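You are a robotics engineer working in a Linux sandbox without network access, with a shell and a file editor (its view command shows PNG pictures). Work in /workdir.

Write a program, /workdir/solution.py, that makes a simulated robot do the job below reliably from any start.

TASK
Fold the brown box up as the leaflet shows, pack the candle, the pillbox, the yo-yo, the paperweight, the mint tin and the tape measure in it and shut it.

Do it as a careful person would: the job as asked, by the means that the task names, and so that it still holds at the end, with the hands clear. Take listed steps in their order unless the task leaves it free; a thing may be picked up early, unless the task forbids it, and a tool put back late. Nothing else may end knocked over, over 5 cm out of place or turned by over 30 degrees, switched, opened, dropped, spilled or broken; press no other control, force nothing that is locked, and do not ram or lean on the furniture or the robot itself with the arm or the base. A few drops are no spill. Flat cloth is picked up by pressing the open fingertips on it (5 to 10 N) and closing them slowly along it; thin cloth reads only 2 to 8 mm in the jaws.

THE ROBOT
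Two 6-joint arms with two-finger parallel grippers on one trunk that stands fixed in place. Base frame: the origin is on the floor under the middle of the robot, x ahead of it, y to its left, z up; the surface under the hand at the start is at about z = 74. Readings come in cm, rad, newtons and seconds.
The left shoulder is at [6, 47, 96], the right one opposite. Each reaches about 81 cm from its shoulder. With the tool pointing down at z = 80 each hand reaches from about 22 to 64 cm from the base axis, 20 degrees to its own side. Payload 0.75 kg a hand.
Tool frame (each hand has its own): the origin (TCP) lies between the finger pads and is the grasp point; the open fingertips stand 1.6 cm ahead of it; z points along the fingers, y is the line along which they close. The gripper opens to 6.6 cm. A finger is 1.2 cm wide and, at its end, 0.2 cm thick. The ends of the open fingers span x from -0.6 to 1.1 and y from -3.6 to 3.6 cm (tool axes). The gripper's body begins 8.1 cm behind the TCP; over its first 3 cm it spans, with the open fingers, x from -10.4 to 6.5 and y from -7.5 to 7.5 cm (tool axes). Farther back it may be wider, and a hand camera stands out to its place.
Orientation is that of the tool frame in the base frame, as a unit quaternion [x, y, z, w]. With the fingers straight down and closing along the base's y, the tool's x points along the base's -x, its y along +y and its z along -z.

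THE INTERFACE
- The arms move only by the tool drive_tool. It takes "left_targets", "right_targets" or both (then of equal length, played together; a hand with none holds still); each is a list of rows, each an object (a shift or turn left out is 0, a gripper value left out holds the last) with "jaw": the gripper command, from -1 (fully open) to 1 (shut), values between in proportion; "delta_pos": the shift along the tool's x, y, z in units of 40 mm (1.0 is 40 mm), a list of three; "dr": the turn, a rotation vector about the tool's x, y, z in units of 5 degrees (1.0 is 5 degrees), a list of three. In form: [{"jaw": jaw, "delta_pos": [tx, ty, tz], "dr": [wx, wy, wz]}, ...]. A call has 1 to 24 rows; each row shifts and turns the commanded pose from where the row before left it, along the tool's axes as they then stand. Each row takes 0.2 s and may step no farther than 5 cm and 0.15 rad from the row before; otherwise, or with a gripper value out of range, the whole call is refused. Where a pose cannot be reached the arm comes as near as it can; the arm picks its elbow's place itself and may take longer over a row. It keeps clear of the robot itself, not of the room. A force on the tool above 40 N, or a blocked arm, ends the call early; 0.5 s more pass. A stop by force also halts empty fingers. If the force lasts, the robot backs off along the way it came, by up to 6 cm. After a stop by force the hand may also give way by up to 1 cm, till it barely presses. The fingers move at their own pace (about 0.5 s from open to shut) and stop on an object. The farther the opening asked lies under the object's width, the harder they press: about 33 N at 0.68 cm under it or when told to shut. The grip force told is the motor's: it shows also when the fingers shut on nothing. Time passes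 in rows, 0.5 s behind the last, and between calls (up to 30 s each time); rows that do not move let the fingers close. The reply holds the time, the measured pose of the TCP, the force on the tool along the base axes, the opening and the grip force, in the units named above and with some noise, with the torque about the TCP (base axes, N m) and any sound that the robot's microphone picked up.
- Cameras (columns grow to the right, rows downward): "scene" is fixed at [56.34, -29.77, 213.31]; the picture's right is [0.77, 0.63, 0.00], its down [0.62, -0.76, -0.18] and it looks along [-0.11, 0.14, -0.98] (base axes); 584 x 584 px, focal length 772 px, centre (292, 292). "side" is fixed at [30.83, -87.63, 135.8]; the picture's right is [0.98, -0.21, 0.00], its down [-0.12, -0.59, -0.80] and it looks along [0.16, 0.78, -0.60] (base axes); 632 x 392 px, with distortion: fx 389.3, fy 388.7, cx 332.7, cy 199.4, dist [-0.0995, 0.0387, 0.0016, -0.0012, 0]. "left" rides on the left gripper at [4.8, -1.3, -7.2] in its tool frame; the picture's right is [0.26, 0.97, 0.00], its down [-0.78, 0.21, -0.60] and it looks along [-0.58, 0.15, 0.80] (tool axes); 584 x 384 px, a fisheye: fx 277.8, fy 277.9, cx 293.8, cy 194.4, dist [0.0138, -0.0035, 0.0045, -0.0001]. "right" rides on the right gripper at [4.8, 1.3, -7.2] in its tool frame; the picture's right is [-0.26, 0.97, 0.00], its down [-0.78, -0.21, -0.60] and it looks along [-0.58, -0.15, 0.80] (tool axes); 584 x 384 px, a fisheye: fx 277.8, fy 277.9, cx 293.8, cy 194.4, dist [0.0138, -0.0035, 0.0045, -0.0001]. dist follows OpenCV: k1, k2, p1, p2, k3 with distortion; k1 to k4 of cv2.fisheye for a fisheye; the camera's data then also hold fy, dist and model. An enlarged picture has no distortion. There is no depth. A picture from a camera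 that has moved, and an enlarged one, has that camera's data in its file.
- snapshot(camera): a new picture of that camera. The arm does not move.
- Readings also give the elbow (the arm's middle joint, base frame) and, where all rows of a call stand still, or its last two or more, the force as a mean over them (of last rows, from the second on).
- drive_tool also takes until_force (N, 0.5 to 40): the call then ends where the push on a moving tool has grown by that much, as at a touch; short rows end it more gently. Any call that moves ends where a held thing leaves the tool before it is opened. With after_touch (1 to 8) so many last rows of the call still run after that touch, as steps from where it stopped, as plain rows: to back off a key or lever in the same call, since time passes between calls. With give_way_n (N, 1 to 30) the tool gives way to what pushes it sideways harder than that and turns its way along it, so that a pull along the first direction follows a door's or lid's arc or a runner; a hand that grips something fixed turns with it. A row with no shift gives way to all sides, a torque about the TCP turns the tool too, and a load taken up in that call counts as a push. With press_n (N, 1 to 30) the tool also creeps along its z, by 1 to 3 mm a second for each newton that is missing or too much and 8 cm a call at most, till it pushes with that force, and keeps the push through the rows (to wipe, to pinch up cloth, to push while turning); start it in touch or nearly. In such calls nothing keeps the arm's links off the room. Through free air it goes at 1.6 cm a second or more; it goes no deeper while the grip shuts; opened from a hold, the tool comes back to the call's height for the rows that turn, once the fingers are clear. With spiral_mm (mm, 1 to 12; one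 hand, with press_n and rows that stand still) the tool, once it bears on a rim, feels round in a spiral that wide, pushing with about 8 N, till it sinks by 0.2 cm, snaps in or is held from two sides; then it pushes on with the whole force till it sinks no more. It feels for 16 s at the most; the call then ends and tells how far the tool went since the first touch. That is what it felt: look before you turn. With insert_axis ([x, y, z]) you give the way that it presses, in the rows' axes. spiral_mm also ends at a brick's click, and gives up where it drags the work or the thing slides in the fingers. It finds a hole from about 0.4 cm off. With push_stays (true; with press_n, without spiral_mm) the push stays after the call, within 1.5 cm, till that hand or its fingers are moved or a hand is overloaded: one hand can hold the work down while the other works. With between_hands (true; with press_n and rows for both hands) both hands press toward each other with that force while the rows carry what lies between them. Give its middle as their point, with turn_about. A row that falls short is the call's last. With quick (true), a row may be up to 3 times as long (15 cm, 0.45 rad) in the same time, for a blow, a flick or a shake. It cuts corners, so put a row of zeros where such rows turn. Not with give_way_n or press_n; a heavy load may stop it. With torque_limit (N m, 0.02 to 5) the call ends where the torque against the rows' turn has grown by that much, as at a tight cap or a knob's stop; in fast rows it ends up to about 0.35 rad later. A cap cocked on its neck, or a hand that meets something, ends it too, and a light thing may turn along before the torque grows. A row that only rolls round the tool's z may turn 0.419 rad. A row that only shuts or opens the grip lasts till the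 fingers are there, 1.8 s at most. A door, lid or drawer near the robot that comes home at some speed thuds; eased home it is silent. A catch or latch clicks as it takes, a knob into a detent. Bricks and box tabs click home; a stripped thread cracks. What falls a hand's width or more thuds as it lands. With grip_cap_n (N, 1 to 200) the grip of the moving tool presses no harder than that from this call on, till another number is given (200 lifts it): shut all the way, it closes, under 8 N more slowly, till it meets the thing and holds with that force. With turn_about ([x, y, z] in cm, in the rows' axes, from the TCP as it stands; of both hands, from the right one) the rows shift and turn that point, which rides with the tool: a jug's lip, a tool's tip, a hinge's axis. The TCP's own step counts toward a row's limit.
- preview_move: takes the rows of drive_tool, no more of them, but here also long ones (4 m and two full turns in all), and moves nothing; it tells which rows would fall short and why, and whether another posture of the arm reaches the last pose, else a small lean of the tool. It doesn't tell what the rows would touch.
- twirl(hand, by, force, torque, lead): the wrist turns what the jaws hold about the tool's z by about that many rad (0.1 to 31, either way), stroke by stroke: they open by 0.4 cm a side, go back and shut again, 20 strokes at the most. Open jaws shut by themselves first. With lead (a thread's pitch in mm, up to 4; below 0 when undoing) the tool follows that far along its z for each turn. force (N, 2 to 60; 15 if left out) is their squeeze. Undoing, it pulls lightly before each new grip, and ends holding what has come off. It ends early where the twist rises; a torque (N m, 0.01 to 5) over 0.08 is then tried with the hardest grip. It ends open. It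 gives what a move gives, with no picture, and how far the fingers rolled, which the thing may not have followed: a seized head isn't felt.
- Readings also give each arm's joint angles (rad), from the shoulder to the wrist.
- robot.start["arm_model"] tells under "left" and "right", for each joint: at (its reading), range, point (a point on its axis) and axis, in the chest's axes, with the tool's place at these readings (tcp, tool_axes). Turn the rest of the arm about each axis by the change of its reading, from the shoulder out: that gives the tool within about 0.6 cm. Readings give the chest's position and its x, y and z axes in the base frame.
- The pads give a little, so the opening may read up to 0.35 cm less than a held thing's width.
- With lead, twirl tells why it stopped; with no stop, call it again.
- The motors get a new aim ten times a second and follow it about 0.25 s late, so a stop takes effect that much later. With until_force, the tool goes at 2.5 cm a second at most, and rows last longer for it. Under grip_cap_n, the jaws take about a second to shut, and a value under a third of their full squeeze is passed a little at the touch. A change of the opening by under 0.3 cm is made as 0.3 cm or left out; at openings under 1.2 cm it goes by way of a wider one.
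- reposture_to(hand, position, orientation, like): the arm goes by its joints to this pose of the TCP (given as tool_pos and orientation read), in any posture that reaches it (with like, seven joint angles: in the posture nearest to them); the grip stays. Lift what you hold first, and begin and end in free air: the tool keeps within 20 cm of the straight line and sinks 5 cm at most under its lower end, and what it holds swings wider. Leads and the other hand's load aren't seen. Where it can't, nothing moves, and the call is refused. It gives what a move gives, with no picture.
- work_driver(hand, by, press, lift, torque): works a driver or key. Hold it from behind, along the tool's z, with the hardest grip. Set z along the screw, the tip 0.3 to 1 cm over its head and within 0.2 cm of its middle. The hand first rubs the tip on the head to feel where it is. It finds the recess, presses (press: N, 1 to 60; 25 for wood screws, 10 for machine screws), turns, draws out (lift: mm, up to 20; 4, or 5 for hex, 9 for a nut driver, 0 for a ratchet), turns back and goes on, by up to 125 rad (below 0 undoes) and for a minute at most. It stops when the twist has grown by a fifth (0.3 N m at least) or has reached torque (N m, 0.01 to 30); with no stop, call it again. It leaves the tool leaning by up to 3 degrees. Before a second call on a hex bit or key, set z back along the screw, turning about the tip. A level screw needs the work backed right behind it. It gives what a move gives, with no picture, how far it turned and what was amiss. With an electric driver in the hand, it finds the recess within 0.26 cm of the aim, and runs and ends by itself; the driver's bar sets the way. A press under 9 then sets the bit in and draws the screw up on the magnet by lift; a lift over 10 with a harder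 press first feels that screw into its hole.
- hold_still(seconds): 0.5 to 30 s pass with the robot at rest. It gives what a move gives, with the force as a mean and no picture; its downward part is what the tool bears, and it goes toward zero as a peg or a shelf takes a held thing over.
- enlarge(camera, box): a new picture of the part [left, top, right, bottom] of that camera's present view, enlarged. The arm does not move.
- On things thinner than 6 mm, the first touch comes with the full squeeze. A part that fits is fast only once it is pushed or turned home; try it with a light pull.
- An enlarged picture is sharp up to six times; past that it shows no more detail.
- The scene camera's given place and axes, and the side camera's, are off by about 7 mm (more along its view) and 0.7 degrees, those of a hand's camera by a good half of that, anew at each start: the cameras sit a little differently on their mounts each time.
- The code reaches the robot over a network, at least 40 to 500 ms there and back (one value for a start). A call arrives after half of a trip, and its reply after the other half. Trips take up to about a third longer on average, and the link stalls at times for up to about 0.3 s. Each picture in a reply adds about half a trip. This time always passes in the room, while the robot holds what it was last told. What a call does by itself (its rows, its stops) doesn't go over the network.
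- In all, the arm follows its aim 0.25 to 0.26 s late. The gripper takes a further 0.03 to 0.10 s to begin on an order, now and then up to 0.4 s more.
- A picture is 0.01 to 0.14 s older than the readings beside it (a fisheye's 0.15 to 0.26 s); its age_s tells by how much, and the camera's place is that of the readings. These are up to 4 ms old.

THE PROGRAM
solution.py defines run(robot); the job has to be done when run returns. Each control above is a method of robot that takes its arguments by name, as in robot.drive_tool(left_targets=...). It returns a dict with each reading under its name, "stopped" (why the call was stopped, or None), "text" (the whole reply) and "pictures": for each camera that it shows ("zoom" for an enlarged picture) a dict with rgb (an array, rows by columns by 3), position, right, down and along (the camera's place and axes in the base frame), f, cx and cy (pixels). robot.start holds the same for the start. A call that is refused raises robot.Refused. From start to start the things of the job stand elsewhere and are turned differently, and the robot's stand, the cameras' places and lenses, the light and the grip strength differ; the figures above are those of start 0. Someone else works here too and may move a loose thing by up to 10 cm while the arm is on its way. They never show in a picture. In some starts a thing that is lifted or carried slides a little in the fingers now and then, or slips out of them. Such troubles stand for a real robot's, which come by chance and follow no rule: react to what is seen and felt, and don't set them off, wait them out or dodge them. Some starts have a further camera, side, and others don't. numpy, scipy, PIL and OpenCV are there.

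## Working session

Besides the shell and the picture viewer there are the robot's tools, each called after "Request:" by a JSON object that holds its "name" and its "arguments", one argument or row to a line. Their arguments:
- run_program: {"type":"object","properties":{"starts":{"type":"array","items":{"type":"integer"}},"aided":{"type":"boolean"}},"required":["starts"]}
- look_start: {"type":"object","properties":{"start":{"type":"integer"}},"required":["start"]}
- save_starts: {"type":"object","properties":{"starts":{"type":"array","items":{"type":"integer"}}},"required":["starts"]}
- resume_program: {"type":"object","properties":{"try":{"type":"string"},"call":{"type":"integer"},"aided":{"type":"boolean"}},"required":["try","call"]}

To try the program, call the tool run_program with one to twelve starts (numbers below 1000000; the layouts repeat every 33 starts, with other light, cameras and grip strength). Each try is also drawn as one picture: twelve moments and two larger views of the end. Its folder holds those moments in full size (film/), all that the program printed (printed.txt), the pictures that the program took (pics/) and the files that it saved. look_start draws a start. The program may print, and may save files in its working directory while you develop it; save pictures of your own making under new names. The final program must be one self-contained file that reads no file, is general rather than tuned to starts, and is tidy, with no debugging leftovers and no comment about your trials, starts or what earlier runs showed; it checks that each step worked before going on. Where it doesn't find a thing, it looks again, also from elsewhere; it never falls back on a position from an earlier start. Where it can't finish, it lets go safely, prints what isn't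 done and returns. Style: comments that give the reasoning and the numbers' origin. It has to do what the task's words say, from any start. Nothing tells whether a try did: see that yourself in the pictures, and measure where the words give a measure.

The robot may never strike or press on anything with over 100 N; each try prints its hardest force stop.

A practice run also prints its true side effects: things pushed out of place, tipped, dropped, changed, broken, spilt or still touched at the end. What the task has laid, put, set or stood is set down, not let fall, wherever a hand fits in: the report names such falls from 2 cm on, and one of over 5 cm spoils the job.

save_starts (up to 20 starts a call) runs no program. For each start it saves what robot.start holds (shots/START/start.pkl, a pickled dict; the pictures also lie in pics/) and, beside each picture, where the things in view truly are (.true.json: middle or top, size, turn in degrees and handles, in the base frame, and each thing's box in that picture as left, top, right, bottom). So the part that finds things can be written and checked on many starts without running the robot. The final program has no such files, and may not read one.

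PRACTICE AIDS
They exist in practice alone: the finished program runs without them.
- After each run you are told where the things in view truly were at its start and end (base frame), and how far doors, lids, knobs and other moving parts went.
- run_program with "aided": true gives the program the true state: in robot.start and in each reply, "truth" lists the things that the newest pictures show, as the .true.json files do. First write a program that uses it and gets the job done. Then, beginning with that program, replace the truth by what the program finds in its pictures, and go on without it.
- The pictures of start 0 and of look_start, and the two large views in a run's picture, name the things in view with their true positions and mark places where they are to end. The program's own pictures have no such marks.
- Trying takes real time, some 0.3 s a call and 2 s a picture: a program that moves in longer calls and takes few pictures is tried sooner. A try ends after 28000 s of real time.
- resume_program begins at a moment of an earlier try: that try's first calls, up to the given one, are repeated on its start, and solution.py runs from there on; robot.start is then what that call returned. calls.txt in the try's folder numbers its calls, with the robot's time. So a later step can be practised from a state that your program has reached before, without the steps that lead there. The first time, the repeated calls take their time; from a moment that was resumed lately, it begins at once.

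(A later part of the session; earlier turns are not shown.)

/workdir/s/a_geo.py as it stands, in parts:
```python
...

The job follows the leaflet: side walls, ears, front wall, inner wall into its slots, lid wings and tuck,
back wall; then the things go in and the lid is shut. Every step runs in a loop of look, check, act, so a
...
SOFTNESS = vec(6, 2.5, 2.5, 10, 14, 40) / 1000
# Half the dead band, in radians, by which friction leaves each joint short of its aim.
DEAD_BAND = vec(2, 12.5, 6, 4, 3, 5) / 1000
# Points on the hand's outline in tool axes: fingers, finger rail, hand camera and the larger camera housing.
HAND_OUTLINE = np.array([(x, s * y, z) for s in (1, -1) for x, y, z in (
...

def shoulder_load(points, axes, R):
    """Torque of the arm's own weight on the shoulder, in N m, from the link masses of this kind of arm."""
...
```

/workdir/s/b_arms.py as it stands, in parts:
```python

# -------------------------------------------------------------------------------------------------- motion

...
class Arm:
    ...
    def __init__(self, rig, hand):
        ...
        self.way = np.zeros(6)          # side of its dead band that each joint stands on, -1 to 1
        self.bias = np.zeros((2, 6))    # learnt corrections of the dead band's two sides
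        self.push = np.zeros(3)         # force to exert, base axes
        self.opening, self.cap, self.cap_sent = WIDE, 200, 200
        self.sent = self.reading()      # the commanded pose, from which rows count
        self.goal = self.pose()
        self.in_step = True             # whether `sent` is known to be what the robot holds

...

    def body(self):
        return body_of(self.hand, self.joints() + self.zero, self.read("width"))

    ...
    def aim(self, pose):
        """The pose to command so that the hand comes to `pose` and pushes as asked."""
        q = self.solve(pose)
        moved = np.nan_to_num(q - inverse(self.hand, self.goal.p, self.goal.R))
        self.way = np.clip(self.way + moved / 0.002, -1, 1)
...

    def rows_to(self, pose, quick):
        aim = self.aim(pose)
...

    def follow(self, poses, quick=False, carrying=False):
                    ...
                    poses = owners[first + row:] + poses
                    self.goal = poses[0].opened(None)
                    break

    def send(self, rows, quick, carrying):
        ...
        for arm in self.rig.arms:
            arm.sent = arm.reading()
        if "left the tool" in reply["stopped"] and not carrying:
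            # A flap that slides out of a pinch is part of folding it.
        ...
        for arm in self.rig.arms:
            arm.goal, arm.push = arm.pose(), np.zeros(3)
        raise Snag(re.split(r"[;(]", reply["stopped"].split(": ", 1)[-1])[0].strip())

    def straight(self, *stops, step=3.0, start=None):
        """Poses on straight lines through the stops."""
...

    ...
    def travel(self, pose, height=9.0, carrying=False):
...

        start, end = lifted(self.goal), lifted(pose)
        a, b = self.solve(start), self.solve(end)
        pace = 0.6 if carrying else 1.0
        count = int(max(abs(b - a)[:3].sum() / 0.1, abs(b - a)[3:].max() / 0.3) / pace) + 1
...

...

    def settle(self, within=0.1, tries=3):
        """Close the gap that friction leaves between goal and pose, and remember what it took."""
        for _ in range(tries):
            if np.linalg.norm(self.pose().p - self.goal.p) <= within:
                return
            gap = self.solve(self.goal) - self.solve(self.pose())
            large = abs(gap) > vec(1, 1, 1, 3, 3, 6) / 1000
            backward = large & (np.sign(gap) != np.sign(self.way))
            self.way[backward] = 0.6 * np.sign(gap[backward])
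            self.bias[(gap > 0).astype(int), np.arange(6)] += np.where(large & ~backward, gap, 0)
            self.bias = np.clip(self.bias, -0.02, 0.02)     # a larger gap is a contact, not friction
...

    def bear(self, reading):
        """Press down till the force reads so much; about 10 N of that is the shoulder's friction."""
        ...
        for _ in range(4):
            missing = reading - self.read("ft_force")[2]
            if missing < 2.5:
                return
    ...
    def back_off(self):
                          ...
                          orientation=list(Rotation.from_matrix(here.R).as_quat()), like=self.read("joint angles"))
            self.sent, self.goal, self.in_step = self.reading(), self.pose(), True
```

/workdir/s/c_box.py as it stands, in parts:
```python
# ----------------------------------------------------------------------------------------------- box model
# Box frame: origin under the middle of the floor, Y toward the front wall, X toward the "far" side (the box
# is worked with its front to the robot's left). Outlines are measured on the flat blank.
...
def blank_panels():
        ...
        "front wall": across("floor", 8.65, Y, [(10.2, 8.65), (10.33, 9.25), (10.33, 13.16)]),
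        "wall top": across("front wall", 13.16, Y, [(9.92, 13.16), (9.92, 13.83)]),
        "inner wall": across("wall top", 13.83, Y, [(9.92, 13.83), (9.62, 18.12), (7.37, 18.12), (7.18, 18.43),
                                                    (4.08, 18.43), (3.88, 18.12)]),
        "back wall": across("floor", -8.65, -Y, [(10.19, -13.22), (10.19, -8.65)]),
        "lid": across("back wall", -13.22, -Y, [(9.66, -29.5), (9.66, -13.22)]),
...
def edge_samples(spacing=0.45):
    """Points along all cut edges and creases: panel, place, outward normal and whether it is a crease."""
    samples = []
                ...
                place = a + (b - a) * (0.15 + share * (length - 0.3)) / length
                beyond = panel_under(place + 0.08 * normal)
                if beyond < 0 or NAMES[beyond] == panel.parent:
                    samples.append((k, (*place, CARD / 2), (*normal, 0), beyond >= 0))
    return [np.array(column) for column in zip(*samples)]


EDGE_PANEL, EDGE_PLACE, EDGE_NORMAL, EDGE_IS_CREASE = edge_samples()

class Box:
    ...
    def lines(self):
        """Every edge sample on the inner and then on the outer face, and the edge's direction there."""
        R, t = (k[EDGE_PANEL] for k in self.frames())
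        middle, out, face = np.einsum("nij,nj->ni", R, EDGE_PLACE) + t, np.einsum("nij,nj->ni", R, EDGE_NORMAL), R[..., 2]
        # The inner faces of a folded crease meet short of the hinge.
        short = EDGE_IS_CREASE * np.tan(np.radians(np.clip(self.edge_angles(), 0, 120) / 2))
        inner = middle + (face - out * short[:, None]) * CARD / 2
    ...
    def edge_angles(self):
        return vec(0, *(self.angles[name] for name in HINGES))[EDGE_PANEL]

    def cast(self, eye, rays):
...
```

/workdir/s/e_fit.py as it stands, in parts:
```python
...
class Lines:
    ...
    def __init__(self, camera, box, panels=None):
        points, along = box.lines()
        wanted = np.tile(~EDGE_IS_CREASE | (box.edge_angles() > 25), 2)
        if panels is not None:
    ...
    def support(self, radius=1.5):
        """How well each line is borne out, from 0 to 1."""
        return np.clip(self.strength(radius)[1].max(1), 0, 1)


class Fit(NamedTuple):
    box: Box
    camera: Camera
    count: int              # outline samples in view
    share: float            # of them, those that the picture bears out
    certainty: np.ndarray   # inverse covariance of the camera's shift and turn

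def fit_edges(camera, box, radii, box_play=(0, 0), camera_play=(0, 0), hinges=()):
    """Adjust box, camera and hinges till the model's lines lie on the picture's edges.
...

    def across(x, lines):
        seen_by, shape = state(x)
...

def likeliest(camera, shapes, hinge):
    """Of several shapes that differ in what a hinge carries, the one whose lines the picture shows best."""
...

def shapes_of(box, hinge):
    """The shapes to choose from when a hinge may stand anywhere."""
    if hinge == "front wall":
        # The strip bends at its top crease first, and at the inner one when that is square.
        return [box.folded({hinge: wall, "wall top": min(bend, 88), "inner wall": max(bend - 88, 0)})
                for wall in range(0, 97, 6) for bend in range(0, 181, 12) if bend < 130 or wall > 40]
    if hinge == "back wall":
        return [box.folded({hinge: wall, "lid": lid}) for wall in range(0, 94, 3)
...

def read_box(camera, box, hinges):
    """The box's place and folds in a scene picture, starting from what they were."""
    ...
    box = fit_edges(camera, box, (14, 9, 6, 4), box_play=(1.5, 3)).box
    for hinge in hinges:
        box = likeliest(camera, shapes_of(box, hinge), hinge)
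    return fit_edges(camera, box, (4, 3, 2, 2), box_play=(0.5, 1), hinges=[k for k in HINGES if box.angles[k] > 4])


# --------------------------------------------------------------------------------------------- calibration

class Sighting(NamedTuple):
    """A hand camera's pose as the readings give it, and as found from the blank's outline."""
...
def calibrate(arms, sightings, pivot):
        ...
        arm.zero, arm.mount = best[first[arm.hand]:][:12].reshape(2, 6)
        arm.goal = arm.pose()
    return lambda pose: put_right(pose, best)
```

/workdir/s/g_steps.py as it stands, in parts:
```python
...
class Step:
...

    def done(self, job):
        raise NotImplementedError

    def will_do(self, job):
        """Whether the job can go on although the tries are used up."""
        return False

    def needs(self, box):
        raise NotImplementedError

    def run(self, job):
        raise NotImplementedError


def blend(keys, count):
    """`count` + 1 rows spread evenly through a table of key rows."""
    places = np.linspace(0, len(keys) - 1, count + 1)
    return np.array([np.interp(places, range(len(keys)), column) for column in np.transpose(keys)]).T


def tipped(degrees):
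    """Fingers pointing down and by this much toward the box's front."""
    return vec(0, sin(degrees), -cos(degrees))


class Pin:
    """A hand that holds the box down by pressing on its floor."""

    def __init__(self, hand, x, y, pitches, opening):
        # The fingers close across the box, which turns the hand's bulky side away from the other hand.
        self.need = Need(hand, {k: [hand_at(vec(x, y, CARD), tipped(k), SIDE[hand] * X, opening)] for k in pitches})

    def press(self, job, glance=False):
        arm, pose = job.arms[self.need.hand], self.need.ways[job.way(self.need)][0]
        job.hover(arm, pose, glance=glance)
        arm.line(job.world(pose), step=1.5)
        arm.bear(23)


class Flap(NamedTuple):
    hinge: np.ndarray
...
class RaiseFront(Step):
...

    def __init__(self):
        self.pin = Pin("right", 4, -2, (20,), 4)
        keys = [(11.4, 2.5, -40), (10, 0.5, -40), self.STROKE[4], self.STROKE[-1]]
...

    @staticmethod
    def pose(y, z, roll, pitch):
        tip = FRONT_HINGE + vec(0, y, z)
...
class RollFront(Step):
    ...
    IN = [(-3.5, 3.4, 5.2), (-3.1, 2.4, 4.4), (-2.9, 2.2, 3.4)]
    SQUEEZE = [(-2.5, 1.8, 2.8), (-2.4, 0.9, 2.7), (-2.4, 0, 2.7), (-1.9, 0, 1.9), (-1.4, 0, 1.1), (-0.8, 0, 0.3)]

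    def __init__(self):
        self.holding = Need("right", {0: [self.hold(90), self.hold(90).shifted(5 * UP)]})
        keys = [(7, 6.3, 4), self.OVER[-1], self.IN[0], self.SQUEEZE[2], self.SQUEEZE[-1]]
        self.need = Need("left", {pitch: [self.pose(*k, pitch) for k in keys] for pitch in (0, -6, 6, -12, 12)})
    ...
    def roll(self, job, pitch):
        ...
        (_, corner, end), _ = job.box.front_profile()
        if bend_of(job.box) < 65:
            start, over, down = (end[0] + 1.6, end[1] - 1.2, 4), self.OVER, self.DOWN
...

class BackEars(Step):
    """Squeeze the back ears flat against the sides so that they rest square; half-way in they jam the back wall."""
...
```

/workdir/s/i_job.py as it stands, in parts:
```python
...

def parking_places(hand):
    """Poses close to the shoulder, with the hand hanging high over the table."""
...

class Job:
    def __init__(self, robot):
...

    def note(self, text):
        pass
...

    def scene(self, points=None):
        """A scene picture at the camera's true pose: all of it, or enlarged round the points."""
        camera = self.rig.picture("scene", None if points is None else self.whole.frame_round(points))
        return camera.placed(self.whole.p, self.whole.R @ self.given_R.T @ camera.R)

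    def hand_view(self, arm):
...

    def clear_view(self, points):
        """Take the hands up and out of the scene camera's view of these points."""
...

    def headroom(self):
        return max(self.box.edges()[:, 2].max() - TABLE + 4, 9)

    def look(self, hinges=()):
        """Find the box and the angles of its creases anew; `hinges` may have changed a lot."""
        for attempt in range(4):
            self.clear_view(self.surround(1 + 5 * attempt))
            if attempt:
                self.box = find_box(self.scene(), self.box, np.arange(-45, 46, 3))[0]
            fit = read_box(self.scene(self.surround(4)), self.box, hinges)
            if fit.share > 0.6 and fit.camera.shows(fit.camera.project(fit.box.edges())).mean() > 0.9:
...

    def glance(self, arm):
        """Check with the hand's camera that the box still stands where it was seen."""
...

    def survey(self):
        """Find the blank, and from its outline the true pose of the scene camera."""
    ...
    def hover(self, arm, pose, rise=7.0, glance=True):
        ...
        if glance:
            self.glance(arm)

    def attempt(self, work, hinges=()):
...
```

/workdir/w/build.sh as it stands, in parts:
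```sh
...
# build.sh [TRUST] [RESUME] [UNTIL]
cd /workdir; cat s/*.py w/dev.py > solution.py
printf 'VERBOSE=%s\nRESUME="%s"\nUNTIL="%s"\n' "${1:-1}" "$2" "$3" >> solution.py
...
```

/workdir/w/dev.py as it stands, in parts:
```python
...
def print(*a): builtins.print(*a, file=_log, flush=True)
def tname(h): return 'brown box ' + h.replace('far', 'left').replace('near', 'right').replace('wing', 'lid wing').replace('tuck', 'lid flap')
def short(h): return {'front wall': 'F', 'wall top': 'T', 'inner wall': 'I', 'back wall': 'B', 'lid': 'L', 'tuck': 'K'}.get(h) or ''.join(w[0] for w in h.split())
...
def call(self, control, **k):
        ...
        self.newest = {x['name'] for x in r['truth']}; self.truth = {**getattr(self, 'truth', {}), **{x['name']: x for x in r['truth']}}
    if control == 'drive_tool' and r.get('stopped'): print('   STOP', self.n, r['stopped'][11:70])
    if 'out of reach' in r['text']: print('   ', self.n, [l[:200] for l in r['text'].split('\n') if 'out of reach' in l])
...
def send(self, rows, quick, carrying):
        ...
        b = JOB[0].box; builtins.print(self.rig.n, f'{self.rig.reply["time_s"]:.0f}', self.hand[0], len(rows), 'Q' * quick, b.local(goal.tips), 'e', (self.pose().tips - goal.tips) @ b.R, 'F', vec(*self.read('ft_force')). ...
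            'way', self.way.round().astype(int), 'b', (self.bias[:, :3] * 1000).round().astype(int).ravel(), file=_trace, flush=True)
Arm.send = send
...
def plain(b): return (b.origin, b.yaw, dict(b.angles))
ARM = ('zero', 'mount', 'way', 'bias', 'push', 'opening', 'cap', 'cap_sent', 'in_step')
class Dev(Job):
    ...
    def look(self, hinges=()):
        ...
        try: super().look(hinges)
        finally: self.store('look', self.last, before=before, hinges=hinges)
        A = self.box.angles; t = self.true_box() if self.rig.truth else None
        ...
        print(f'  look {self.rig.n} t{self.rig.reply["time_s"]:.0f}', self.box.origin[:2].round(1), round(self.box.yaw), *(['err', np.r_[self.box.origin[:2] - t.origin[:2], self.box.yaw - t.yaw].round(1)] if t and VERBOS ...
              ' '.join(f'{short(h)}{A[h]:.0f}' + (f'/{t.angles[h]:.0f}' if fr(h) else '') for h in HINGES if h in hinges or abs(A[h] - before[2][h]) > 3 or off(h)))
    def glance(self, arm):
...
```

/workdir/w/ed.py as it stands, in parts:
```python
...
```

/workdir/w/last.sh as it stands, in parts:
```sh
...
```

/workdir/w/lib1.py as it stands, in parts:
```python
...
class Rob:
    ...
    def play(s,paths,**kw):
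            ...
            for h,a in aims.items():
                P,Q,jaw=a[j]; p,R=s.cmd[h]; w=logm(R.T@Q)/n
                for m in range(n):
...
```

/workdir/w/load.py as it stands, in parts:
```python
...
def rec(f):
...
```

```bash
cd /workdir; cat > w/e1.py <<'E'
exec(open('/workdir/w/ed.py').read())
sub('s/a_geo.py','''# Half the dead band, in radians, by which friction leaves each joint short of its aim.
DEAD_BAND = vec(2, 12.5, 6, 4, 3, 5) / 1000
''','''# Radians that each joint hangs below its aim when the upper arm, the forearm or the hand stands out level.
DROOP = np.array([[0, 0, 0], [12.7, 12.3, 1.75], [0, 4.8, 0.7], [0, 0, 4.6], [0, 0, 4.6], [0, 0, 0]]) / 1000
# Radians by which friction leaves each joint short of its aim; the shoulder's share grows with its load.
DEAD_BAND, DEAD_BAND_PER_SAG = vec(2.2, 3, 6.5, 1.9, 3.4, 2.6) / 1000, vec(0, 0.54, 0, 0, 0, 0)
''')
cut('s/a_geo.py','def shoulder_load',None,'''def sag_of(hand, q):
    """How far the arm's own weight turns each joint from its aim."""
    _, R, points, axes = linkage(hand, q)
    return np.cross(axes, DROOP @ unit(np.array([points[2] - points[1], points[4] - points[2], R[:, 2]]))) @ -UP
''')
sub('s/b_arms.py','''        self.bias = np.zeros((2, 6))    # learnt corrections of the dead band's two sides
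''','''        self.trim = np.zeros(3)         # shift of the aim that the last goal turned out to need
''')
sub('s/b_arms.py','''        self.sent = self.reading()      # the commanded pose, from which rows count
        self.goal = self.pose()
''','''        self.sent = self.command()      # the commanded pose, from which rows count
        self.goal, self.aimed = self.pose(), self.joints()
''')
sub('s/b_arms.py','''    def body(self):
''','''    def command(self):
        """The commanded pose, as the readings betray it: the hand hangs below it, 0.13 cm less for each newton."""
        here = self.reading()
        q = inverse(self.hand, here.p, here.R)
        return forward(self.hand, q - sag_of(self.hand, q)).shifted(-0.13 * self.read("ft_force")[2] * UP)

    def body(self):
''')
cut('s/b_arms.py','''        q = self.solve(pose)
        moved =''','''    def rows_to''','''        q = self.solve(pose.shifted(self.trim))
        self.way = np.clip(self.way + (q - self.aimed) / 0.0012, -1, 1)
        p, _, points, axes = linkage(self.hand, q)
        give = SOFTNESS * (np.cross(axes, p - points) @ self.push) / 100
        # While pressing, the shoulder's dead band must stay taken up toward the push, or the push is lost.
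        self.way[1] = np.clip(self.way[1] + give[1] / 0.003, -1, 1)
        sag = sag_of(self.hand, q)
        friction = (DEAD_BAND + DEAD_BAND_PER_SAG * abs(sag)) * self.way
        self.goal, self.aimed = pose.opened(None), q
        return forward(self.hand, q - self.zero - sag + friction + give)

''')
sub('s/b_arms.py','''            self.solve(pose)
        while poses:''','''            self.solve(pose.shifted(self.trim))
        while poses:''')
sub('s/b_arms.py','''                    self.goal = poses[0].opened(None)
''','''                    self.aimed = self.joints() + self.zero
''')
sub('s/b_arms.py','''            arm.sent = arm.reading()
''','''            arm.sent = arm.command()
''')
sub('s/b_arms.py','''            arm.goal, arm.push = arm.pose(), np.zeros(3)
''','''            arm.stand()
''')
sub('s/b_arms.py','''    def straight(self''','''    def stand(self):
        """Take the present pose as the goal."""
        self.goal, self.aimed = self.pose(), self.joints() + self.zero
        self.push, self.trim = np.zeros(3), np.zeros(3)

    def straight(self''')
sub('s/b_arms.py','''        start, end = lifted(self.goal), lifted(pose)
''','''        start, end = lifted(self.goal), lifted(pose)
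        self.trim = self.trim / 2
''')
cut('s/b_arms.py','''    def settle(''','''    def bear(''','''    def settle(self, within=0.1, tries=3):
        """Close the gap that friction leaves between goal and pose."""
        for _ in range(tries):
            gap = self.goal.p - self.pose().p
            if np.linalg.norm(gap) <= within:
                return
            self.trim = np.clip(self.trim + 0.8 * gap, -0.7, 0.7)       # a larger gap is a contact, not friction
            self.stay()

''')
sub('s/b_arms.py','''            missing = reading - self.read("ft_force")[2]
''','''            if self.pose().p[2] < self.goal.p[2] - 0.9:
                raise Snag("the fingertips found nothing to press on")
            missing = reading - self.read("ft_force")[2]
''')
sub('s/b_arms.py','''        self.push = np.zeros(3)
        here = self.pose()
''','''        self.stand()
        here = self.pose()
''')
sub('s/b_arms.py','''            self.sent, self.goal, self.in_step = self.reading(), self.pose(), True''','''            self.sent, self.in_step = self.command(), True
            self.stand()''')
sub('s/e_fit.py','''        arm.goal = arm.pose()
''','''        arm.stand()
''')
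# crease samples on both panels
sub('s/c_box.py','''panel, place, outward normal and whether it is a crease."""''','''panel, place, outward normal and the crease's hinge or 0."""''')
sub('s/c_box.py','''                beyond = panel_under(place + 0.08 * normal)
                if beyond < 0 or NAMES[beyond] == panel.parent:
                    samples.append((k, (*place, CARD / 2), (*normal, 0), beyond >= 0))
''','''                beyond = panel_under(place + 0.08 * normal)
                if beyond < 0 or NAMES[beyond] == panel.parent or PANELS[NAMES[beyond]].parent == NAMES[k]:
                    samples.append((k, (*place, CARD / 2), (*normal, 0), max(k, beyond) * (beyond >= 0)))
''')
sub('s/c_box.py','EDGE_PANEL, EDGE_PLACE, EDGE_NORMAL, EDGE_IS_CREASE = edge_samples()','''EDGE_PANEL, EDGE_PLACE, EDGE_NORMAL, EDGE_HINGE = edge_samples()
# The rolled front wall holds itself, its ears and the sides square.
ROLLED = {"front wall": 90, "wall top": 85, "inner wall": 95, "far side": 90, "near side": 90,
          "far front ear": 90, "near front ear": 90}''')
sub('s/c_box.py','''        middle, out, face = np.einsum("nij,nj->ni", R, EDGE_PLACE) + t, np.einsum("nij,nj->ni", R, EDGE_NORMAL), R[..., 2]
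''','''        middle, out, face = self.edges(), np.einsum("nij,nj->ni", R, EDGE_NORMAL), R[..., 2]
''')
sub('s/c_box.py','''        R, t = (k[EDGE_PANEL] for k in self.frames())
        middle''','''        R = self.frames()[0][EDGE_PANEL]
        middle''')
sub('s/c_box.py','short = EDGE_IS_CREASE * np.tan','short = np.tan')
sub('s/c_box.py','''        return vec(0, *(self.angles[name] for name in HINGES))[EDGE_PANEL]
''','''        return vec(0, *(self.angles[name] for name in HINGES))[EDGE_HINGE]

    @property
    def rolled(self):
        return all(self.angles[name] == angle for name, angle in ROLLED.items())

    def loose_hinges(self):
        """The creases that are bent and free to swing."""
        return [name for name in HINGES if self.angles[name] > 4 and not (self.rolled and name in ROLLED)]
''')
sub('s/e_fit.py','~EDGE_IS_CREASE | (box','(EDGE_HINGE == 0) | (box')
sub('s/e_fit.py','''                for wall in range(0, 97, 6) for bend in range(0, 181, 12) if bend < 130 or wall > 40]
''','''                for wall in range(0, 73, 6) for bend in range(0, 133, 12)] + [box.folded(ROLLED)]
''')
sub('s/e_fit.py','''        # The strip bends at its top crease first, and at the inner one when that is square.
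''','''        # The strip bends at its top crease first, and at the inner one when that is square. Unless it is
        # rolled round the ears, it springs well back from upright.
''')
cut('s/e_fit.py','''    for hinge in hinges:
        box = likeliest''','''# ------------------------------------------------------------------------------------------''','''    for hinge in hinges:
        box = likeliest(camera, shapes_of(box, hinge), hinge)
    for hinge in box.loose_hinges():        # the creases' own friction lets a flap rest anywhere within 12 degrees
        box = likeliest(camera, [box.folded({hinge: box.angles[hinge] + k}) for k in (0, 4, -4, 8, -8, 12, -12)], hinge)
    return fit_edges(camera, box, (4, 3, 2, 2), box_play=(0.5, 1), hinges=box.loose_hinges())


''')
E
python3 w/e1.py; cat > w/t7.py <<'E'
exec(open('/workdir/w/load.py').read())
def tname(h): return 'brown box ' + h.replace('far', 'left').replace('near', 'right').replace('wing', 'lid wing').replace('tuck', 'lid flap')
def short(h): return {'front wall': 'F', 'wall top': 'T', 'inner wall': 'I', 'back wall': 'B', 'lid': 'L', 'tuck': 'K'}.get(h) or ''.join(w[0] for w in h.split())
prev=None
for f in sys.argv[1:]:
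    d=rec(f); t0=time.time(); b=Box(*d['before'])
    if prev is not None: b=b.folded(prev.angles)
    F=read_box(d['c'],b,d['hinges']); A=F.box.angles; prev=F.box; T=d['truth']; new=d['newest'] or ()
    print(f[-13:-9],d['n'],f'{time.time()-t0:.1f}s',round(F.share,2),(F.box.origin-d['b'].origin)[:2].round(1),' '.join(f'{short(h)}{A[h]:.0f}'+(f"/{T[tname(h)]['now']:.0f}" if tname(h) in new and h!='back wall' else '') for h in HINGES if A[h]))
E
python3 w/t7.py runs/055_start0/d*_look.pkl
```

```text
d002 71 0.5s 1.0 [-0. -0.] fs28
d004 91 0.5s 0.99 [0. 0.] fs77
d006 110 0.5s 0.94 [-0.  0.] fs83
d008 120 0.3s 0.95 [-0. -0.] fs83
d010 141 0.5s 0.95 [0. 0.] fs83 ns30
d012 158 0.5s 0.95 [ 0. -0.] fs82 ns42/41
d014 176 0.5s 0.96 [-0.  0.] fs82 ns76/75
d016 194 0.5s 0.95 [-0.  0.] fs82 ns81/80
d018 201 0.7s 0.96 [-0. -0.] fs82 ns71/70
d020 222 0.7s 0.96 [-0. -0.] fs82 ns78/77 nfe67/68
d022 241 0.7s 0.96 [-0. -0.] fs82 ns64/63 nfe66/67 nbe67/68
d024 251 0.4s 0.94 [-0. -0.] fs82 ns63 nfe66 nbe67
d026 270 0.8s 0.97 [-0. -0.] fs73 fbe61 ns63 nfe66 nbe67
d028 280 0.4s 0.88 [ 0. -0.] fs83 fbe59 ns63 nfe66 nbe67
d030 288 0.8s 0.88 [-0. -0.] fs83 fbe59 ns63 nfe66 nbe67
d032 309 0.8s 0.88 [ 0. -0.] fs71 ffe59 fbe60 ns63 nfe65 nbe67
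d034 329 0.7s 0.85 [ 0. -0.] T22 fs71 ffe59 fbe57 ns63 nfe65 nbe67
d036 339 0.5s 0.99 [ 0. -0.] T9/18 fs84 ffe60 fbe59 ns65/64 nfe65/66 nbe66/67
d038 356 1.5s 0.98 [ 0. -0.] F36 T32/19 fs73 ffe68/69 fbe60 ns66 nfe66 nbe66/67
d040 400 1.2s 0.9 [0. 0.] F90 T85/80 I95 fs90 ffe90 fbe60 ns90/89 nfe90/90 nbe67/67
d042 445 1.2s 0.89 [0. 0.] F90 T85/81 I95 fs90 ffe90 fbe60 ns90/90 nfe90/90 nbe65/66
d044 455 0.3s 0.98 [0. 0.] F90 T85/81 I95 fs90 ffe90 fbe59 ns90/90 nfe90 nbe67/66
d046 505 1.2s 0.98 [0. 0.] F90 T85/82 I95 fs90 ffe90 fbe61 ns90/90 nfe90 nbe67/66
d048 555 1.2s 0.98 [0. 0.] F90 T85/82 I95 fs90 ffe90 fbe60 ns90/90 nfe90 nbe66/66
```

```bash
cd /workdir; cat > w/e2.py <<'E'
exec(open('/workdir/w/ed.py').read())
sub('s/e_fit.py','''        """How well each line is borne out, from 0 to 1."""
        return np.clip(self.strength(radius)[1].max(1), 0, 1)
''','''        """How well each line is borne out, from 0 to 1."""
        return np.clip(self.strength(radius)[1].max(1), 0, 1)

    def score(self):
        """Lines that lie on edges count for the shape, the more the closer; the others count against it."""
        offsets, strength = self.strength(3)
        close = (np.clip(strength, 0, 1) * np.exp(-0.5 * (offsets / 2.5) ** 2)).max(1) + 0.1 * np.tanh(strength[:, 6])
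        return ((close - 0.4) * np.where(self.polarity, 1.0, 0.4)).sum()
''')
cut('s/e_fit.py','def fit_edges','''    def across''','''def fit_edges(camera, box, radii, box_play=(0, 0), camera_play=(0, 0)):
    """Adjust box and camera till the model's lines lie on the picture's edges.

    Edges are sought within each of `radii` pixels in turn. A play is how far place (cm) and turn (degrees)
    may be off; 0 holds them fixed."""
    play = np.r_[[camera_play[0]] * 3, [np.radians(camera_play[1])] * 3, [box_play[0]] * 2, box_play[1]]
    free = np.flatnonzero(play)

    def state(x):
        return (camera.placed(camera.p + x[:3], spin(x[3:6]) @ camera.R),
                box.moved(box.origin + vec(*x[6:8], 0), box.yaw + x[8]))

''')
cut('s/e_fit.py','def likeliest','def shapes_of','''def likeliest(cameras, shapes, hinge):
    """Of several shapes that differ in what a hinge carries, the one whose lines the pictures show best."""
    return max(shapes, key=lambda shape: sum(Lines(camera, shape, carried_by(hinge)).score() for camera in cameras))


''')
cut('s/e_fit.py','def read_box','''# ------------------------------------------------------------------------------------------''','''def place_box(scene, box):
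    """The box's place in a scene picture, given about how it is folded and turned."""
    return fit_edges(scene, find_box(scene, box, np.arange(-12, 13, 3))[0], (14, 9, 6, 4, 3), box_play=(1.5, 3))


def read_box(scene, slant, box, hinges):
    """The box's place and folds, starting from what they were; `hinges` may have changed a lot.

    From above, a flap that lies flat looks like one that is raised by 25 degrees; the hand camera's slanting
    view tells them apart."""
    def cameras():
        return scene, fit_edges(slant, box, (6, 4, 3), camera_play=(0.25, 0.5)).camera

    box = place_box(scene, box).box
    for hinge in hinges:
        box = likeliest(cameras(), shapes_of(box, hinge), hinge)
    box = fit_edges(scene, box, (4, 3, 2), box_play=(0.5, 1)).box
    both = cameras()
    for changes in ((0, 4, -4, 8, -8, 12, -12), (0, 1.5, -1.5)):    # a crease's friction lets it rest so far apart
        for hinge in box.loose_hinges():
            box = likeliest(both, [box.folded({hinge: box.angles[hinge] + k}) for k in changes], hinge)
    return fit_edges(scene, box, (3, 2, 2), box_play=(0.5, 1))


''')
cut('s/i_job.py','def parking_places','class Job','''def parking_places(hand, target):
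    """Poses close to the shoulder and high over the table, from which the hand's camera looks at the target."""
    places = [shoulder(hand) + turn(UP, SIDE[hand] * heading) @ vec(out, 0, -4)
              for heading in range(-45, 76, 15) for out in (27, 33)]
    toward = [unit((target - tips) * (1, 1, 0)) for tips in places]
    return [hand_at(tips, way * sin(32) - UP * cos(32), np.cross(UP, way), WIDE) for tips, way in zip(places, toward)]


''')
cut('s/i_job.py','    def clear_view','    def headroom','''    def clear_view(self, points, watching=None):
        """Take the hands up and out of the scene camera's view of these points; one may be wanted to watch."""
        for arm in self.rig.arms:
            in_the_way = hidden_by(arm.body(), self.whole.p, points).any() or arm.pose().tips[2] < TABLE + 8
            if not (in_the_way or arm is watching):
                continue

            def cost(pose):
                q = arm.solve(pose)
                room = (self.room.ease if self.room else ease)(arm.hand, pose.p, pose.R)
                return (30 * hidden_by(body_of(arm.hand, q), self.whole.p, points).mean() + 5 * (room < 0)
                        + abs(q - arm.joints())[:3].sum() / 4 + np.linalg.norm(pose.p - self.box.origin) / 40)

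            place = min(parking_places(arm.hand, points.mean(0)), key=cost)
            if np.linalg.norm(place.p - arm.goal.p) > 1:
                arm.unload()
                arm.cap = 200
                arm.travel(place, self.headroom())

''')
sub('s/i_job.py','''            self.clear_view(self.surround(1 + 5 * attempt))
''','''            self.clear_view(self.surround(1 + 5 * attempt), self.right)
''')
sub('s/i_job.py','read_box(self.scene(self.surround(4)), self.box, hinges)','read_box(self.scene(self.surround(4)), self.hand_view(self.right)[0], self.box, hinges)')
cut('s/i_job.py','    def glance','    def survey','''    def glance(self):
        """Check, past the arms, that nobody has moved the box while they were on their way."""
        fit = place_box(self.scene(self.surround(10)), self.box)
        if fit.share > 0.5 and np.linalg.norm(fit.box.edges() - self.box.edges(), axis=1).mean() > 0.6:
            self.box = fit.box
            raise Snag("the box has moved")

''')
sub('s/i_job.py','''            self.glance(arm)
''','''            self.glance()
''')
# RollFront
cut('s/g_steps.py','''    SQUEEZE = [''','''    def __init__(self):
        self.holding''','''    FLOOR = [(-2.5, 1.8, 2.8), (-2.4, 0.9, 2.7), (-2.4, 0, 2.7)]
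    SQUEEZE = [(-2.4 + 0.2 * k, 0, 2.7 - 0.3 * k) for k in range(1, 9)]

''')
sub('s/g_steps.py','self.IN[0], self.SQUEEZE[2], self.SQUEEZE[-1]]','self.IN[0], self.FLOOR[-1], self.SQUEEZE[-1]]')
cut('s/g_steps.py','''    @staticmethod
    def rolled(box)''','class BackEars','''    def done(self, job):
        return job.box.rolled and job.rig.clicks >= 2

    def will_do(self, job):
        return job.box.rolled

    def needs(self, box):
        return [self.need] if box.rolled else [self.holding, self.need]

    def run(self, job):
        arm, pitch, x = job.left, job.way(self.need), -2.0
        if job.box.rolled:
            # A tab that stayed out is worked on from right above it.
            self.presses += 1
            x = 5.5 * (-1) ** self.presses
            job.hover(arm, self.pose(*self.FLOOR[0], pitch, x))
            arm.line(job.world(self.pose(*self.FLOOR[0], pitch, x)))
        else:
            job.rig.clicks = 0
            self.roll(job, pitch)
        self.squeeze(job, pitch, x)
        if job.rig.clicks < 2:
            self.seat(job, pitch, x)

    def through(self, job, rows, pitch, push, x=-2.0):
        job.left.push = job.box.R @ vec(*push)
        job.left.line(*(job.world(self.pose(*row, pitch, x)) for row in rows), step=0.6)

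    def roll(self, job, pitch):
        holder, arm = job.right, job.left
        side = self.hold(job.box.angles["near side"]).opened(3.5)
        job.hover(holder, side)
        holder.line(job.world(side))
        holder.settle(0.15, 2)
        holder.grip(0)
        holder.line(job.world(self.hold(90)), step=1)
        holder.settle(0.15, 2)
        holder.push = -4 * UP
        holder.stay()
        (_, corner, end), _ = job.box.front_profile()
        if bend_of(job.box) < 65:
            start, over, down = (end[0] + 1.6, end[1] - 1.2, 4), self.OVER, self.DOWN
        else:       # a strip that sprang back from an earlier try already hangs over the box
            touch = corner + unit(end - corner) * 3.3
            start, over, down = (touch[0], touch[1] + 1.2, 5.2), [], [(-1.5, 5.8, 5.2), (-3, 4.6, 5.2)]
        job.hover(arm, self.pose(*start, pitch), rise=4, glance=False)
        arm.line(job.world(self.pose(*start, pitch)))
        arm.settle(0.2, 2)
        self.through(job, over, pitch, (0, -1.5, 0))
        self.through(job, down[:2], pitch, (0, -1, -3))
        self.through(job, down[2:] + self.IN, pitch, (0, 0, -3))
        holder.unload()
        holder.grip(4)

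    def squeeze(self, job, pitch, x):
        arm = job.left
        self.through(job, self.FLOOR, pitch, (0, 0, -3), x)
        for force in (8, 14):
            if arm.pose().p[2] > arm.goal.p[2] + 0.3:
                self.through(job, self.FLOOR[-1:], pitch, (0, 0, -force), x)
        self.through(job, self.SQUEEZE, pitch, (0, 0, -3), x)
        arm.unload()
        arm.grip(0)
        arm.grip(3.5)

    def seat(self, job, pitch, x):
        arm, on_top = job.left, self.pose(-0.8, RIM, 0, pitch, x)
        job.hover(arm, on_top.opened(3.5), rise=3, glance=False)
        arm.grip(0)
        arm.line(job.world(on_top.shifted(1.2 * UP)))
        arm.settle(0.1, 2)
        arm.line(job.world(on_top), step=0.5)
        for force in (18, 24, 30):
            arm.bear(force)
            if job.rig.clicks >= 2:
                break


''')
sub('s/g_steps.py','''        if bend_of(job.box) < 65:''','''        if bend_of(job.box) < 65:''')
# dev
sub('w/dev.py',""", 'b', (self.bias[:, :3] * 1000).round().astype(int).ravel(),""",""", 't', self.trim.round(1),""")
sub('w/dev.py',"""'way', 'bias', 'push',""","""'way', 'trim', 'aimed', 'push',""")
cut('w/dev.py','    def scene(self','    def look','''    def scene(self, points=None):
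        self.last = super().scene(points); return self.last
    def hand_view(self, arm):
        r = super().hand_view(arm); self.slant = r[0]; return r
''')
sub('w/dev.py',"before=before, hinges=hinges)","before=before, hinges=hinges, slant=keep(self.slant))")
cut('w/dev.py','    def glance(self','    def note','''    def glance(self):
        b = self.box
        try: super().glance()
        except Snag: print('   glance', self.rig.n, (self.box.origin - b.origin)[:2], self.box.yaw - b.yaw); self.store('glance', self.last); raise
''')
sub('w/dev.py',"print('   STOP', self.n, r['stopped'][11:70])","print('   STOP', self.n, r['stopped'][11:70]); builtins.print('STOP', r['stopped'], file=_trace)")
sub('w/mock.py','def glance(s,arm): pass','def glance(s): pass')
sub('w/mock.py',"A.update({'front wall':90,'wall top':88,'inner wall':91,'far side':90,'near side':90,'far front ear':90,'near front ear':90})","A.update(ROLLED)")
sub('w/mock.py',"s.clear_view(s.surround(1));","s.clear_view(s.surround(1),s.right);")
sub('w/mock.py',"h+'_ft_force':[0,0,30]","h+'_ft_force':[0,0,35]")
sub('w/mock.py',"q=inverse(h,p,R); s.t","s.cmd[h]=(p,R); q=inverse(h,p,R); q=q+sag_of(h,q); p,R=forward(h,q)[:2]; s.t")
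sub('w/mock.py',"p=vec(*s.r[h+'_tool_pos']); R=Rotation.from_quat(s.r[h+'_orientation']).as_matrix();","p,R=s.cmd[h];")
sub('w/mock.py',"j.T=T;","j.T=T; r.cmd={a.hand:a.sent[:2] for a in j.rig.arms};")
sub('w/mock.py',"class Robot:","DEAD_BAND=DEAD_BAND*0; DEAD_BAND_PER_SAG=DEAD_BAND; SOFTNESS=SOFTNESS*0\nclass Robot:")
sub('w/load.py',"d['b']=Box(*d['box']);","d['b']=Box(*d['box']); k=d.get('slant'); d['s']=k and Camera(k['raw'],k['bodies']).placed(k['p'],k['R']);")
sub('w/t7.py',"read_box(d['c'],b","read_box(d['c'],d['s'],b")
E
python3 w/e2.py && python3 w/mock.py 0 3 12 && w/build.sh 1 "" "folding the far wing"
```

```text
0 t943 n421 cpu6 cal8 cal8 Earbei>(38,-19,8) RaiseFtfw>(38,-12,24) RollFriis>(38,-12,12) Shutstl>(38,-12,-4) | BAD Foldtfs:-0.9/4.2 Foldtfw:-2.1/8.1
Stopped (a pose is out of the left arm's reach); looking again.
Stopped (a pose is out of the left arm's reach); looking again.
Stopped (a pose is out of the left arm's reach); looking again.
Stopped (a pose is out of the left arm's reach); looking again.
3 t927 n421 cpu12 cal6 cal>(26,-29,-40) cal8 Foldtns>(34,-38,-56) Earbei>(41,-33,-60) Earbei>(31,-37,-60) Foldtwt>(39,-36,-56) RaiseFtfw>(26,-36,-32) RaiseFtfw>(26,-27,-40) [RaiseFtfw -10.0] [RaiseFtfw -1.5] RollFriis>(31,-24,-36) [RollFriis -5.6] Foldtfw>(36,-25,-36) [Foldtfw -0.1] Foldtfw>(26,-23,0) Foldtnw>(44,-31,-60) Foldtnw>(49,-29,-48) [Foldtnw -0.8] [Foldftt -0.1] [BackEatbe -25.6] [RaiseBtbw -4.7] [RaiseBtbw -25.6] Shutstl>(27,-37,-16) Shutstl>(35,-26,-16) Shutstl>(27,-31,-4) | BAD carry:1.1/-5.4 Foldtfs:1.9/-0.4 Foldtwt:-1.5/7.0 RaiseFtfw:-2.0/1.2 RollFriis:-5.6/0.4 Foldtfw:-0.9/-1.4 Foldtnw:-1.3/2.6 Shutstl:0.2/-5.4
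12 t967 n437 cpu7 cal8 cal>(37,-22,20) cal8 Foldtns>(43,-26,-32) RaiseFtfw>(34,-17,32) RaiseFtfw>(34,-12,16) RollFriis>(35,-12,32) Foldtfw>(35,-22,32) BackEatbe>(37,-13,0) | BAD Foldtfs:-0.9/9.0 Foldtfw:-1.9/4.8
```

```bash
cd /workdir
w/build.sh 1 "" "shutting the lid"
```

```text
(no output)
```

Request:
{"name": "run_program", "arguments": {
  "starts": [0],
  "aided": true
}}

```text
start 0: the program ran to its end; ended at 693 s after 410 calls; force stops 3, the hardest at 44 N; side effects: favour box front is still touched; favour box inner is still touched; picture: runs/058_start0/film.png
truly, at the start (base frame, cm): brown box middle [41.4, -15.2, 74.1], turned -172.0 degrees; candle middle [34.2, 22.2, 76.2], turned -90.0 degrees; brown box inside top [41.5, -15.3, 74.3], turned -172.0 degrees; pillbox middle [34.2, 13.2, 75.8], turned -90.0 degrees; yo-yo middle [43.2, 22.1, 76.2], turned -90.0 degrees; paperweight middle [43.2, 13.1, 75.9], turned -90.0 degrees; mint tin middle [52.2, 22.1, 75.7], turned -90.0 degrees; tape measure middle [51.9, 13.1, 75.7], turned -90.0 degrees; blue kit board middle [43.2, 17.6, 74.4], turned -90.0 degrees; brown box right front ear middle [27.7, -5.7, 74.1], turned to -0.0 degrees (shut 90.0, open 0.0); brown box wall top middle [39.7, -1.8, 74.1], turned to -0.0 degrees (shut 90.0, open 0.0); brown box front wall middle [40.0, -4.3, 74.1], turned to -0.0 degrees (shut 90.0, open 0.0); brown box inner wall middle [39.3, 0.8, 74.1], turned to 0.0 degrees (shut 90.0, open 0.0); brown box right side middle [29.1, -16.8, 74.1], turned to 0.0 degrees (shut 90.0, open 0.0); brown box left front ear middle [52.3, -2.4, 74.1], turned to -0.0 degrees (shut 90.0, open 0.0); brown box right back ear middle [30.6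, -27.6, 74.1], turned to 0.0 degrees (shut 90.0, open 0.0)
truly, at the end (base frame, cm): brown box middle [39.4, -11.6, 74.2], turned -155.0 degrees; candle middle [34.2, 22.2, 76.2], turned -90.0 degrees; brown box inside top [39.4, -11.7, 74.3], turned -155.0 degrees; pillbox middle [34.2, 13.2, 75.8], turned -90.0 degrees; yo-yo middle [43.2, 22.1, 76.2], turned -90.0 degrees; paperweight middle [43.2, 13.1, 75.9], turned -90.0 degrees; mint tin middle [52.2, 22.1, 75.7], turned -90.0 degrees; tape measure middle [51.9, 13.1, 75.7], turned -90.0 degrees; brown box inner wall middle [36.5, -5.3, 78.4], turned to 74.3 degrees (shut 90.0, open 0.0); brown box wall top middle [35.5, -3.2, 78.9], turned to 45.8 degrees (shut 90.0, open 0.0); brown box right side middle [30.0, -15.9, 76.4], turned to 86.0 degrees (shut 90.0, open 0.0); brown box front wall middle [35.6, -3.4, 76.4], turned to 80.8 degrees (shut 90.0, open 0.0); brown box right front ear middle [29.1, -7.1, 76.6], turned to 88.4 degrees (shut 90.0, open 0.0); brown box right back ear middle [36.1, -23.5, 76.5], turned to 63.3 degrees (shut 90.0, open 0.0); brown box left front ear middle [42.6, -0.8, 76.6], turned to 88.4 degrees (shut 90.0, open 0.0); brown box back wall middle [44.0, -21.5, 74.2], turned to 0.1 degrees (shut 90.0, open 0.0)
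truly, parts that move: brown box right front ear turns from 90 (shut) to 0 (open) degrees: -0 at the start, -42.7 to 134.1 on the way, 88.4 at the end; brown box wall top turns from 90 (shut) to 0 (open) degrees: -0 at the start, -0 to 97.5 on the way, 45.8 at the end; brown box front wall turns from 90 (shut) to 0 (open) degrees: -0 at the start, -0.4 to 91.2 on the way, 80.8 at the end; brown box inner wall turns from 90 (shut) to 0 (open) degrees: 0 at the start, -0.3 to 103.7 on the way, 74.3 at the end; brown box right side turns from 90 (shut) to 0 (open) degrees: 0 at the start, 0 to 150.3 on the way, 86 at the end; brown box left front ear turns from 90 (shut) to 0 (open) degrees: -0 at the start, -10.2 to 125.6 on the way, 88.4 at the end; brown box right back ear turns from 90 (shut) to 0 (open) degrees: 0 at the start, -42.7 to 127.7 on the way, 63.3 at the end; brown box back wall turns from 90 (shut) to 0 (open) degrees: -0 at the start, -0.2 to 7 on the way, 0.1 at the end
```

```bash
cd /workdir; w/last.sh 3 .8 200 | sed 's/err \[[^]]*\] //'
```

```text
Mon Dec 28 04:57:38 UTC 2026
runs/058_start0
410 693.2 s drive_tool
cal right 8 [-0.03 -0.07 -0.03  2.66  1.39 -0.26] [ 1.03 -0.16 -0.78] t 27.7
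  look 27 t32 [ 40.6 -14.5] 9 
cal left 15 [-1.56 -1.5   1.35  5.16  0.53  0.7 ] [ 0.33 -0.49 -0.4 ] t 58.8
  look 54 t66 [ 41.1 -15.4] 8 
STEP 54 folding the far side
   STOP 71 row 2 (right hand): the held thing left the tool; the comma
  look 77 t107 [ 40.7 -15.6] 8 fs24
  look 96 t140 [ 38.8 -16.4] 11 fs52
  look 117 t174 [ 37.9 -16.7] 11 fs75
  look 137 t208 [ 36.9 -17. ] 12 fs80
STEP 137 folding the near side
  carry to [ 40. -13.] 0.0
  look 148 t232 [ 40.4 -13.3] 1 
   STOP 162 row 2 (right hand): the held thing left the tool; the comma
  look 167 t263 [ 40.5 -13.3] 1 ns28/29
  look 188 t295 [ 41.3 -13.3] 0 ns82/82 nfe0/-17 nbe0/-17
STEP 188 turning the near front ear in
   way r (20, 1) 1.0
  look 208 t323 [ 41.2 -12.9] 1 ns76/78 nfe66/66 nbe0/-17
STEP 208 turning the near back ear in
   way r (24, -1) 2.7
  look 225 t348 [ 39.8 -13. ] 2 ns65/65 nbe63/64
STEP 225 turning the far back ear in
   way r (20, -1) 1.2
  look 247 t385 [ 39.8 -13.1] 4 fs74 fbe62/62
STEP 247 turning the far front ear in
  carry to [ 35. -15.] 4.0
  look 258 t410 [ 35.6 -14.9] 4 fs80
   way r (20, 1) 0.9
  look 280 t448 [ 35.3 -15.1] 5 fs69 ffe63
STEP 280 folding the wall top
   STOP 296 row 2 (right hand): the held thing left the tool; the comma
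  look 302 t491 [ 35.2 -16.1] 6 T28
STEP 302 raising the front wall
  carry to [ 37. -11.] 24.0
  look 313 t516 [ 38.  -10.9] 24 T16 fs80
   way l 8 0.0
  look 335 t558 [ 38.2 -10.8] 24 F38 T32 fs72
STEP 335 rolling the inner wall into its slots
   STOP 356 row 6 (left hand): the force on the tool passed its limit a
Stopped (the force on the tool passed its limit at 40 N); looking again.
   STOP 358 row 4 (left hand): the held thing left the tool; the comman
  look 366 t615 [ 37.8 -10.2] 25 F48 T90 I8/56 fs81 ffe78 ns78/82 nfe78/81
   STOP 384 row 5 (left hand): the force on the tool passed its limit a
Stopped (the force on the tool passed its limit at 44 N); looking again.
  look 393 t663 [ 38.4 -11.1] 25 F42 T96 I26/50 ffe91 nfe91/81
   STOP 410 row 1 (left hand): the force on the tool passed its limit a
   ~~~~~~~~~~~^^^^^^^^^^^^^^^^^^^^^^^^^^^^^^^^^^^^^^^^^^^^^^^^^^^^^
  File "solution.py", line 331, in follow
    row = self.send(rows[first:first + 24], quick, carrying)
  File "solution.py", line 1926, in send
    try: return _send(self, rows, quick, carrying)
                ~~~~~^^^^^^^^^^^^^^^^^^^^^^^^^^^^^
  File "solution.py", line 359, in send
    raise Snag(re.split(r"[;(]", reply["stopped"].split(": ", 1)[-1])[0].strip())
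<run_path>.Snag: the force on the tool passed its limit at 40 N
```

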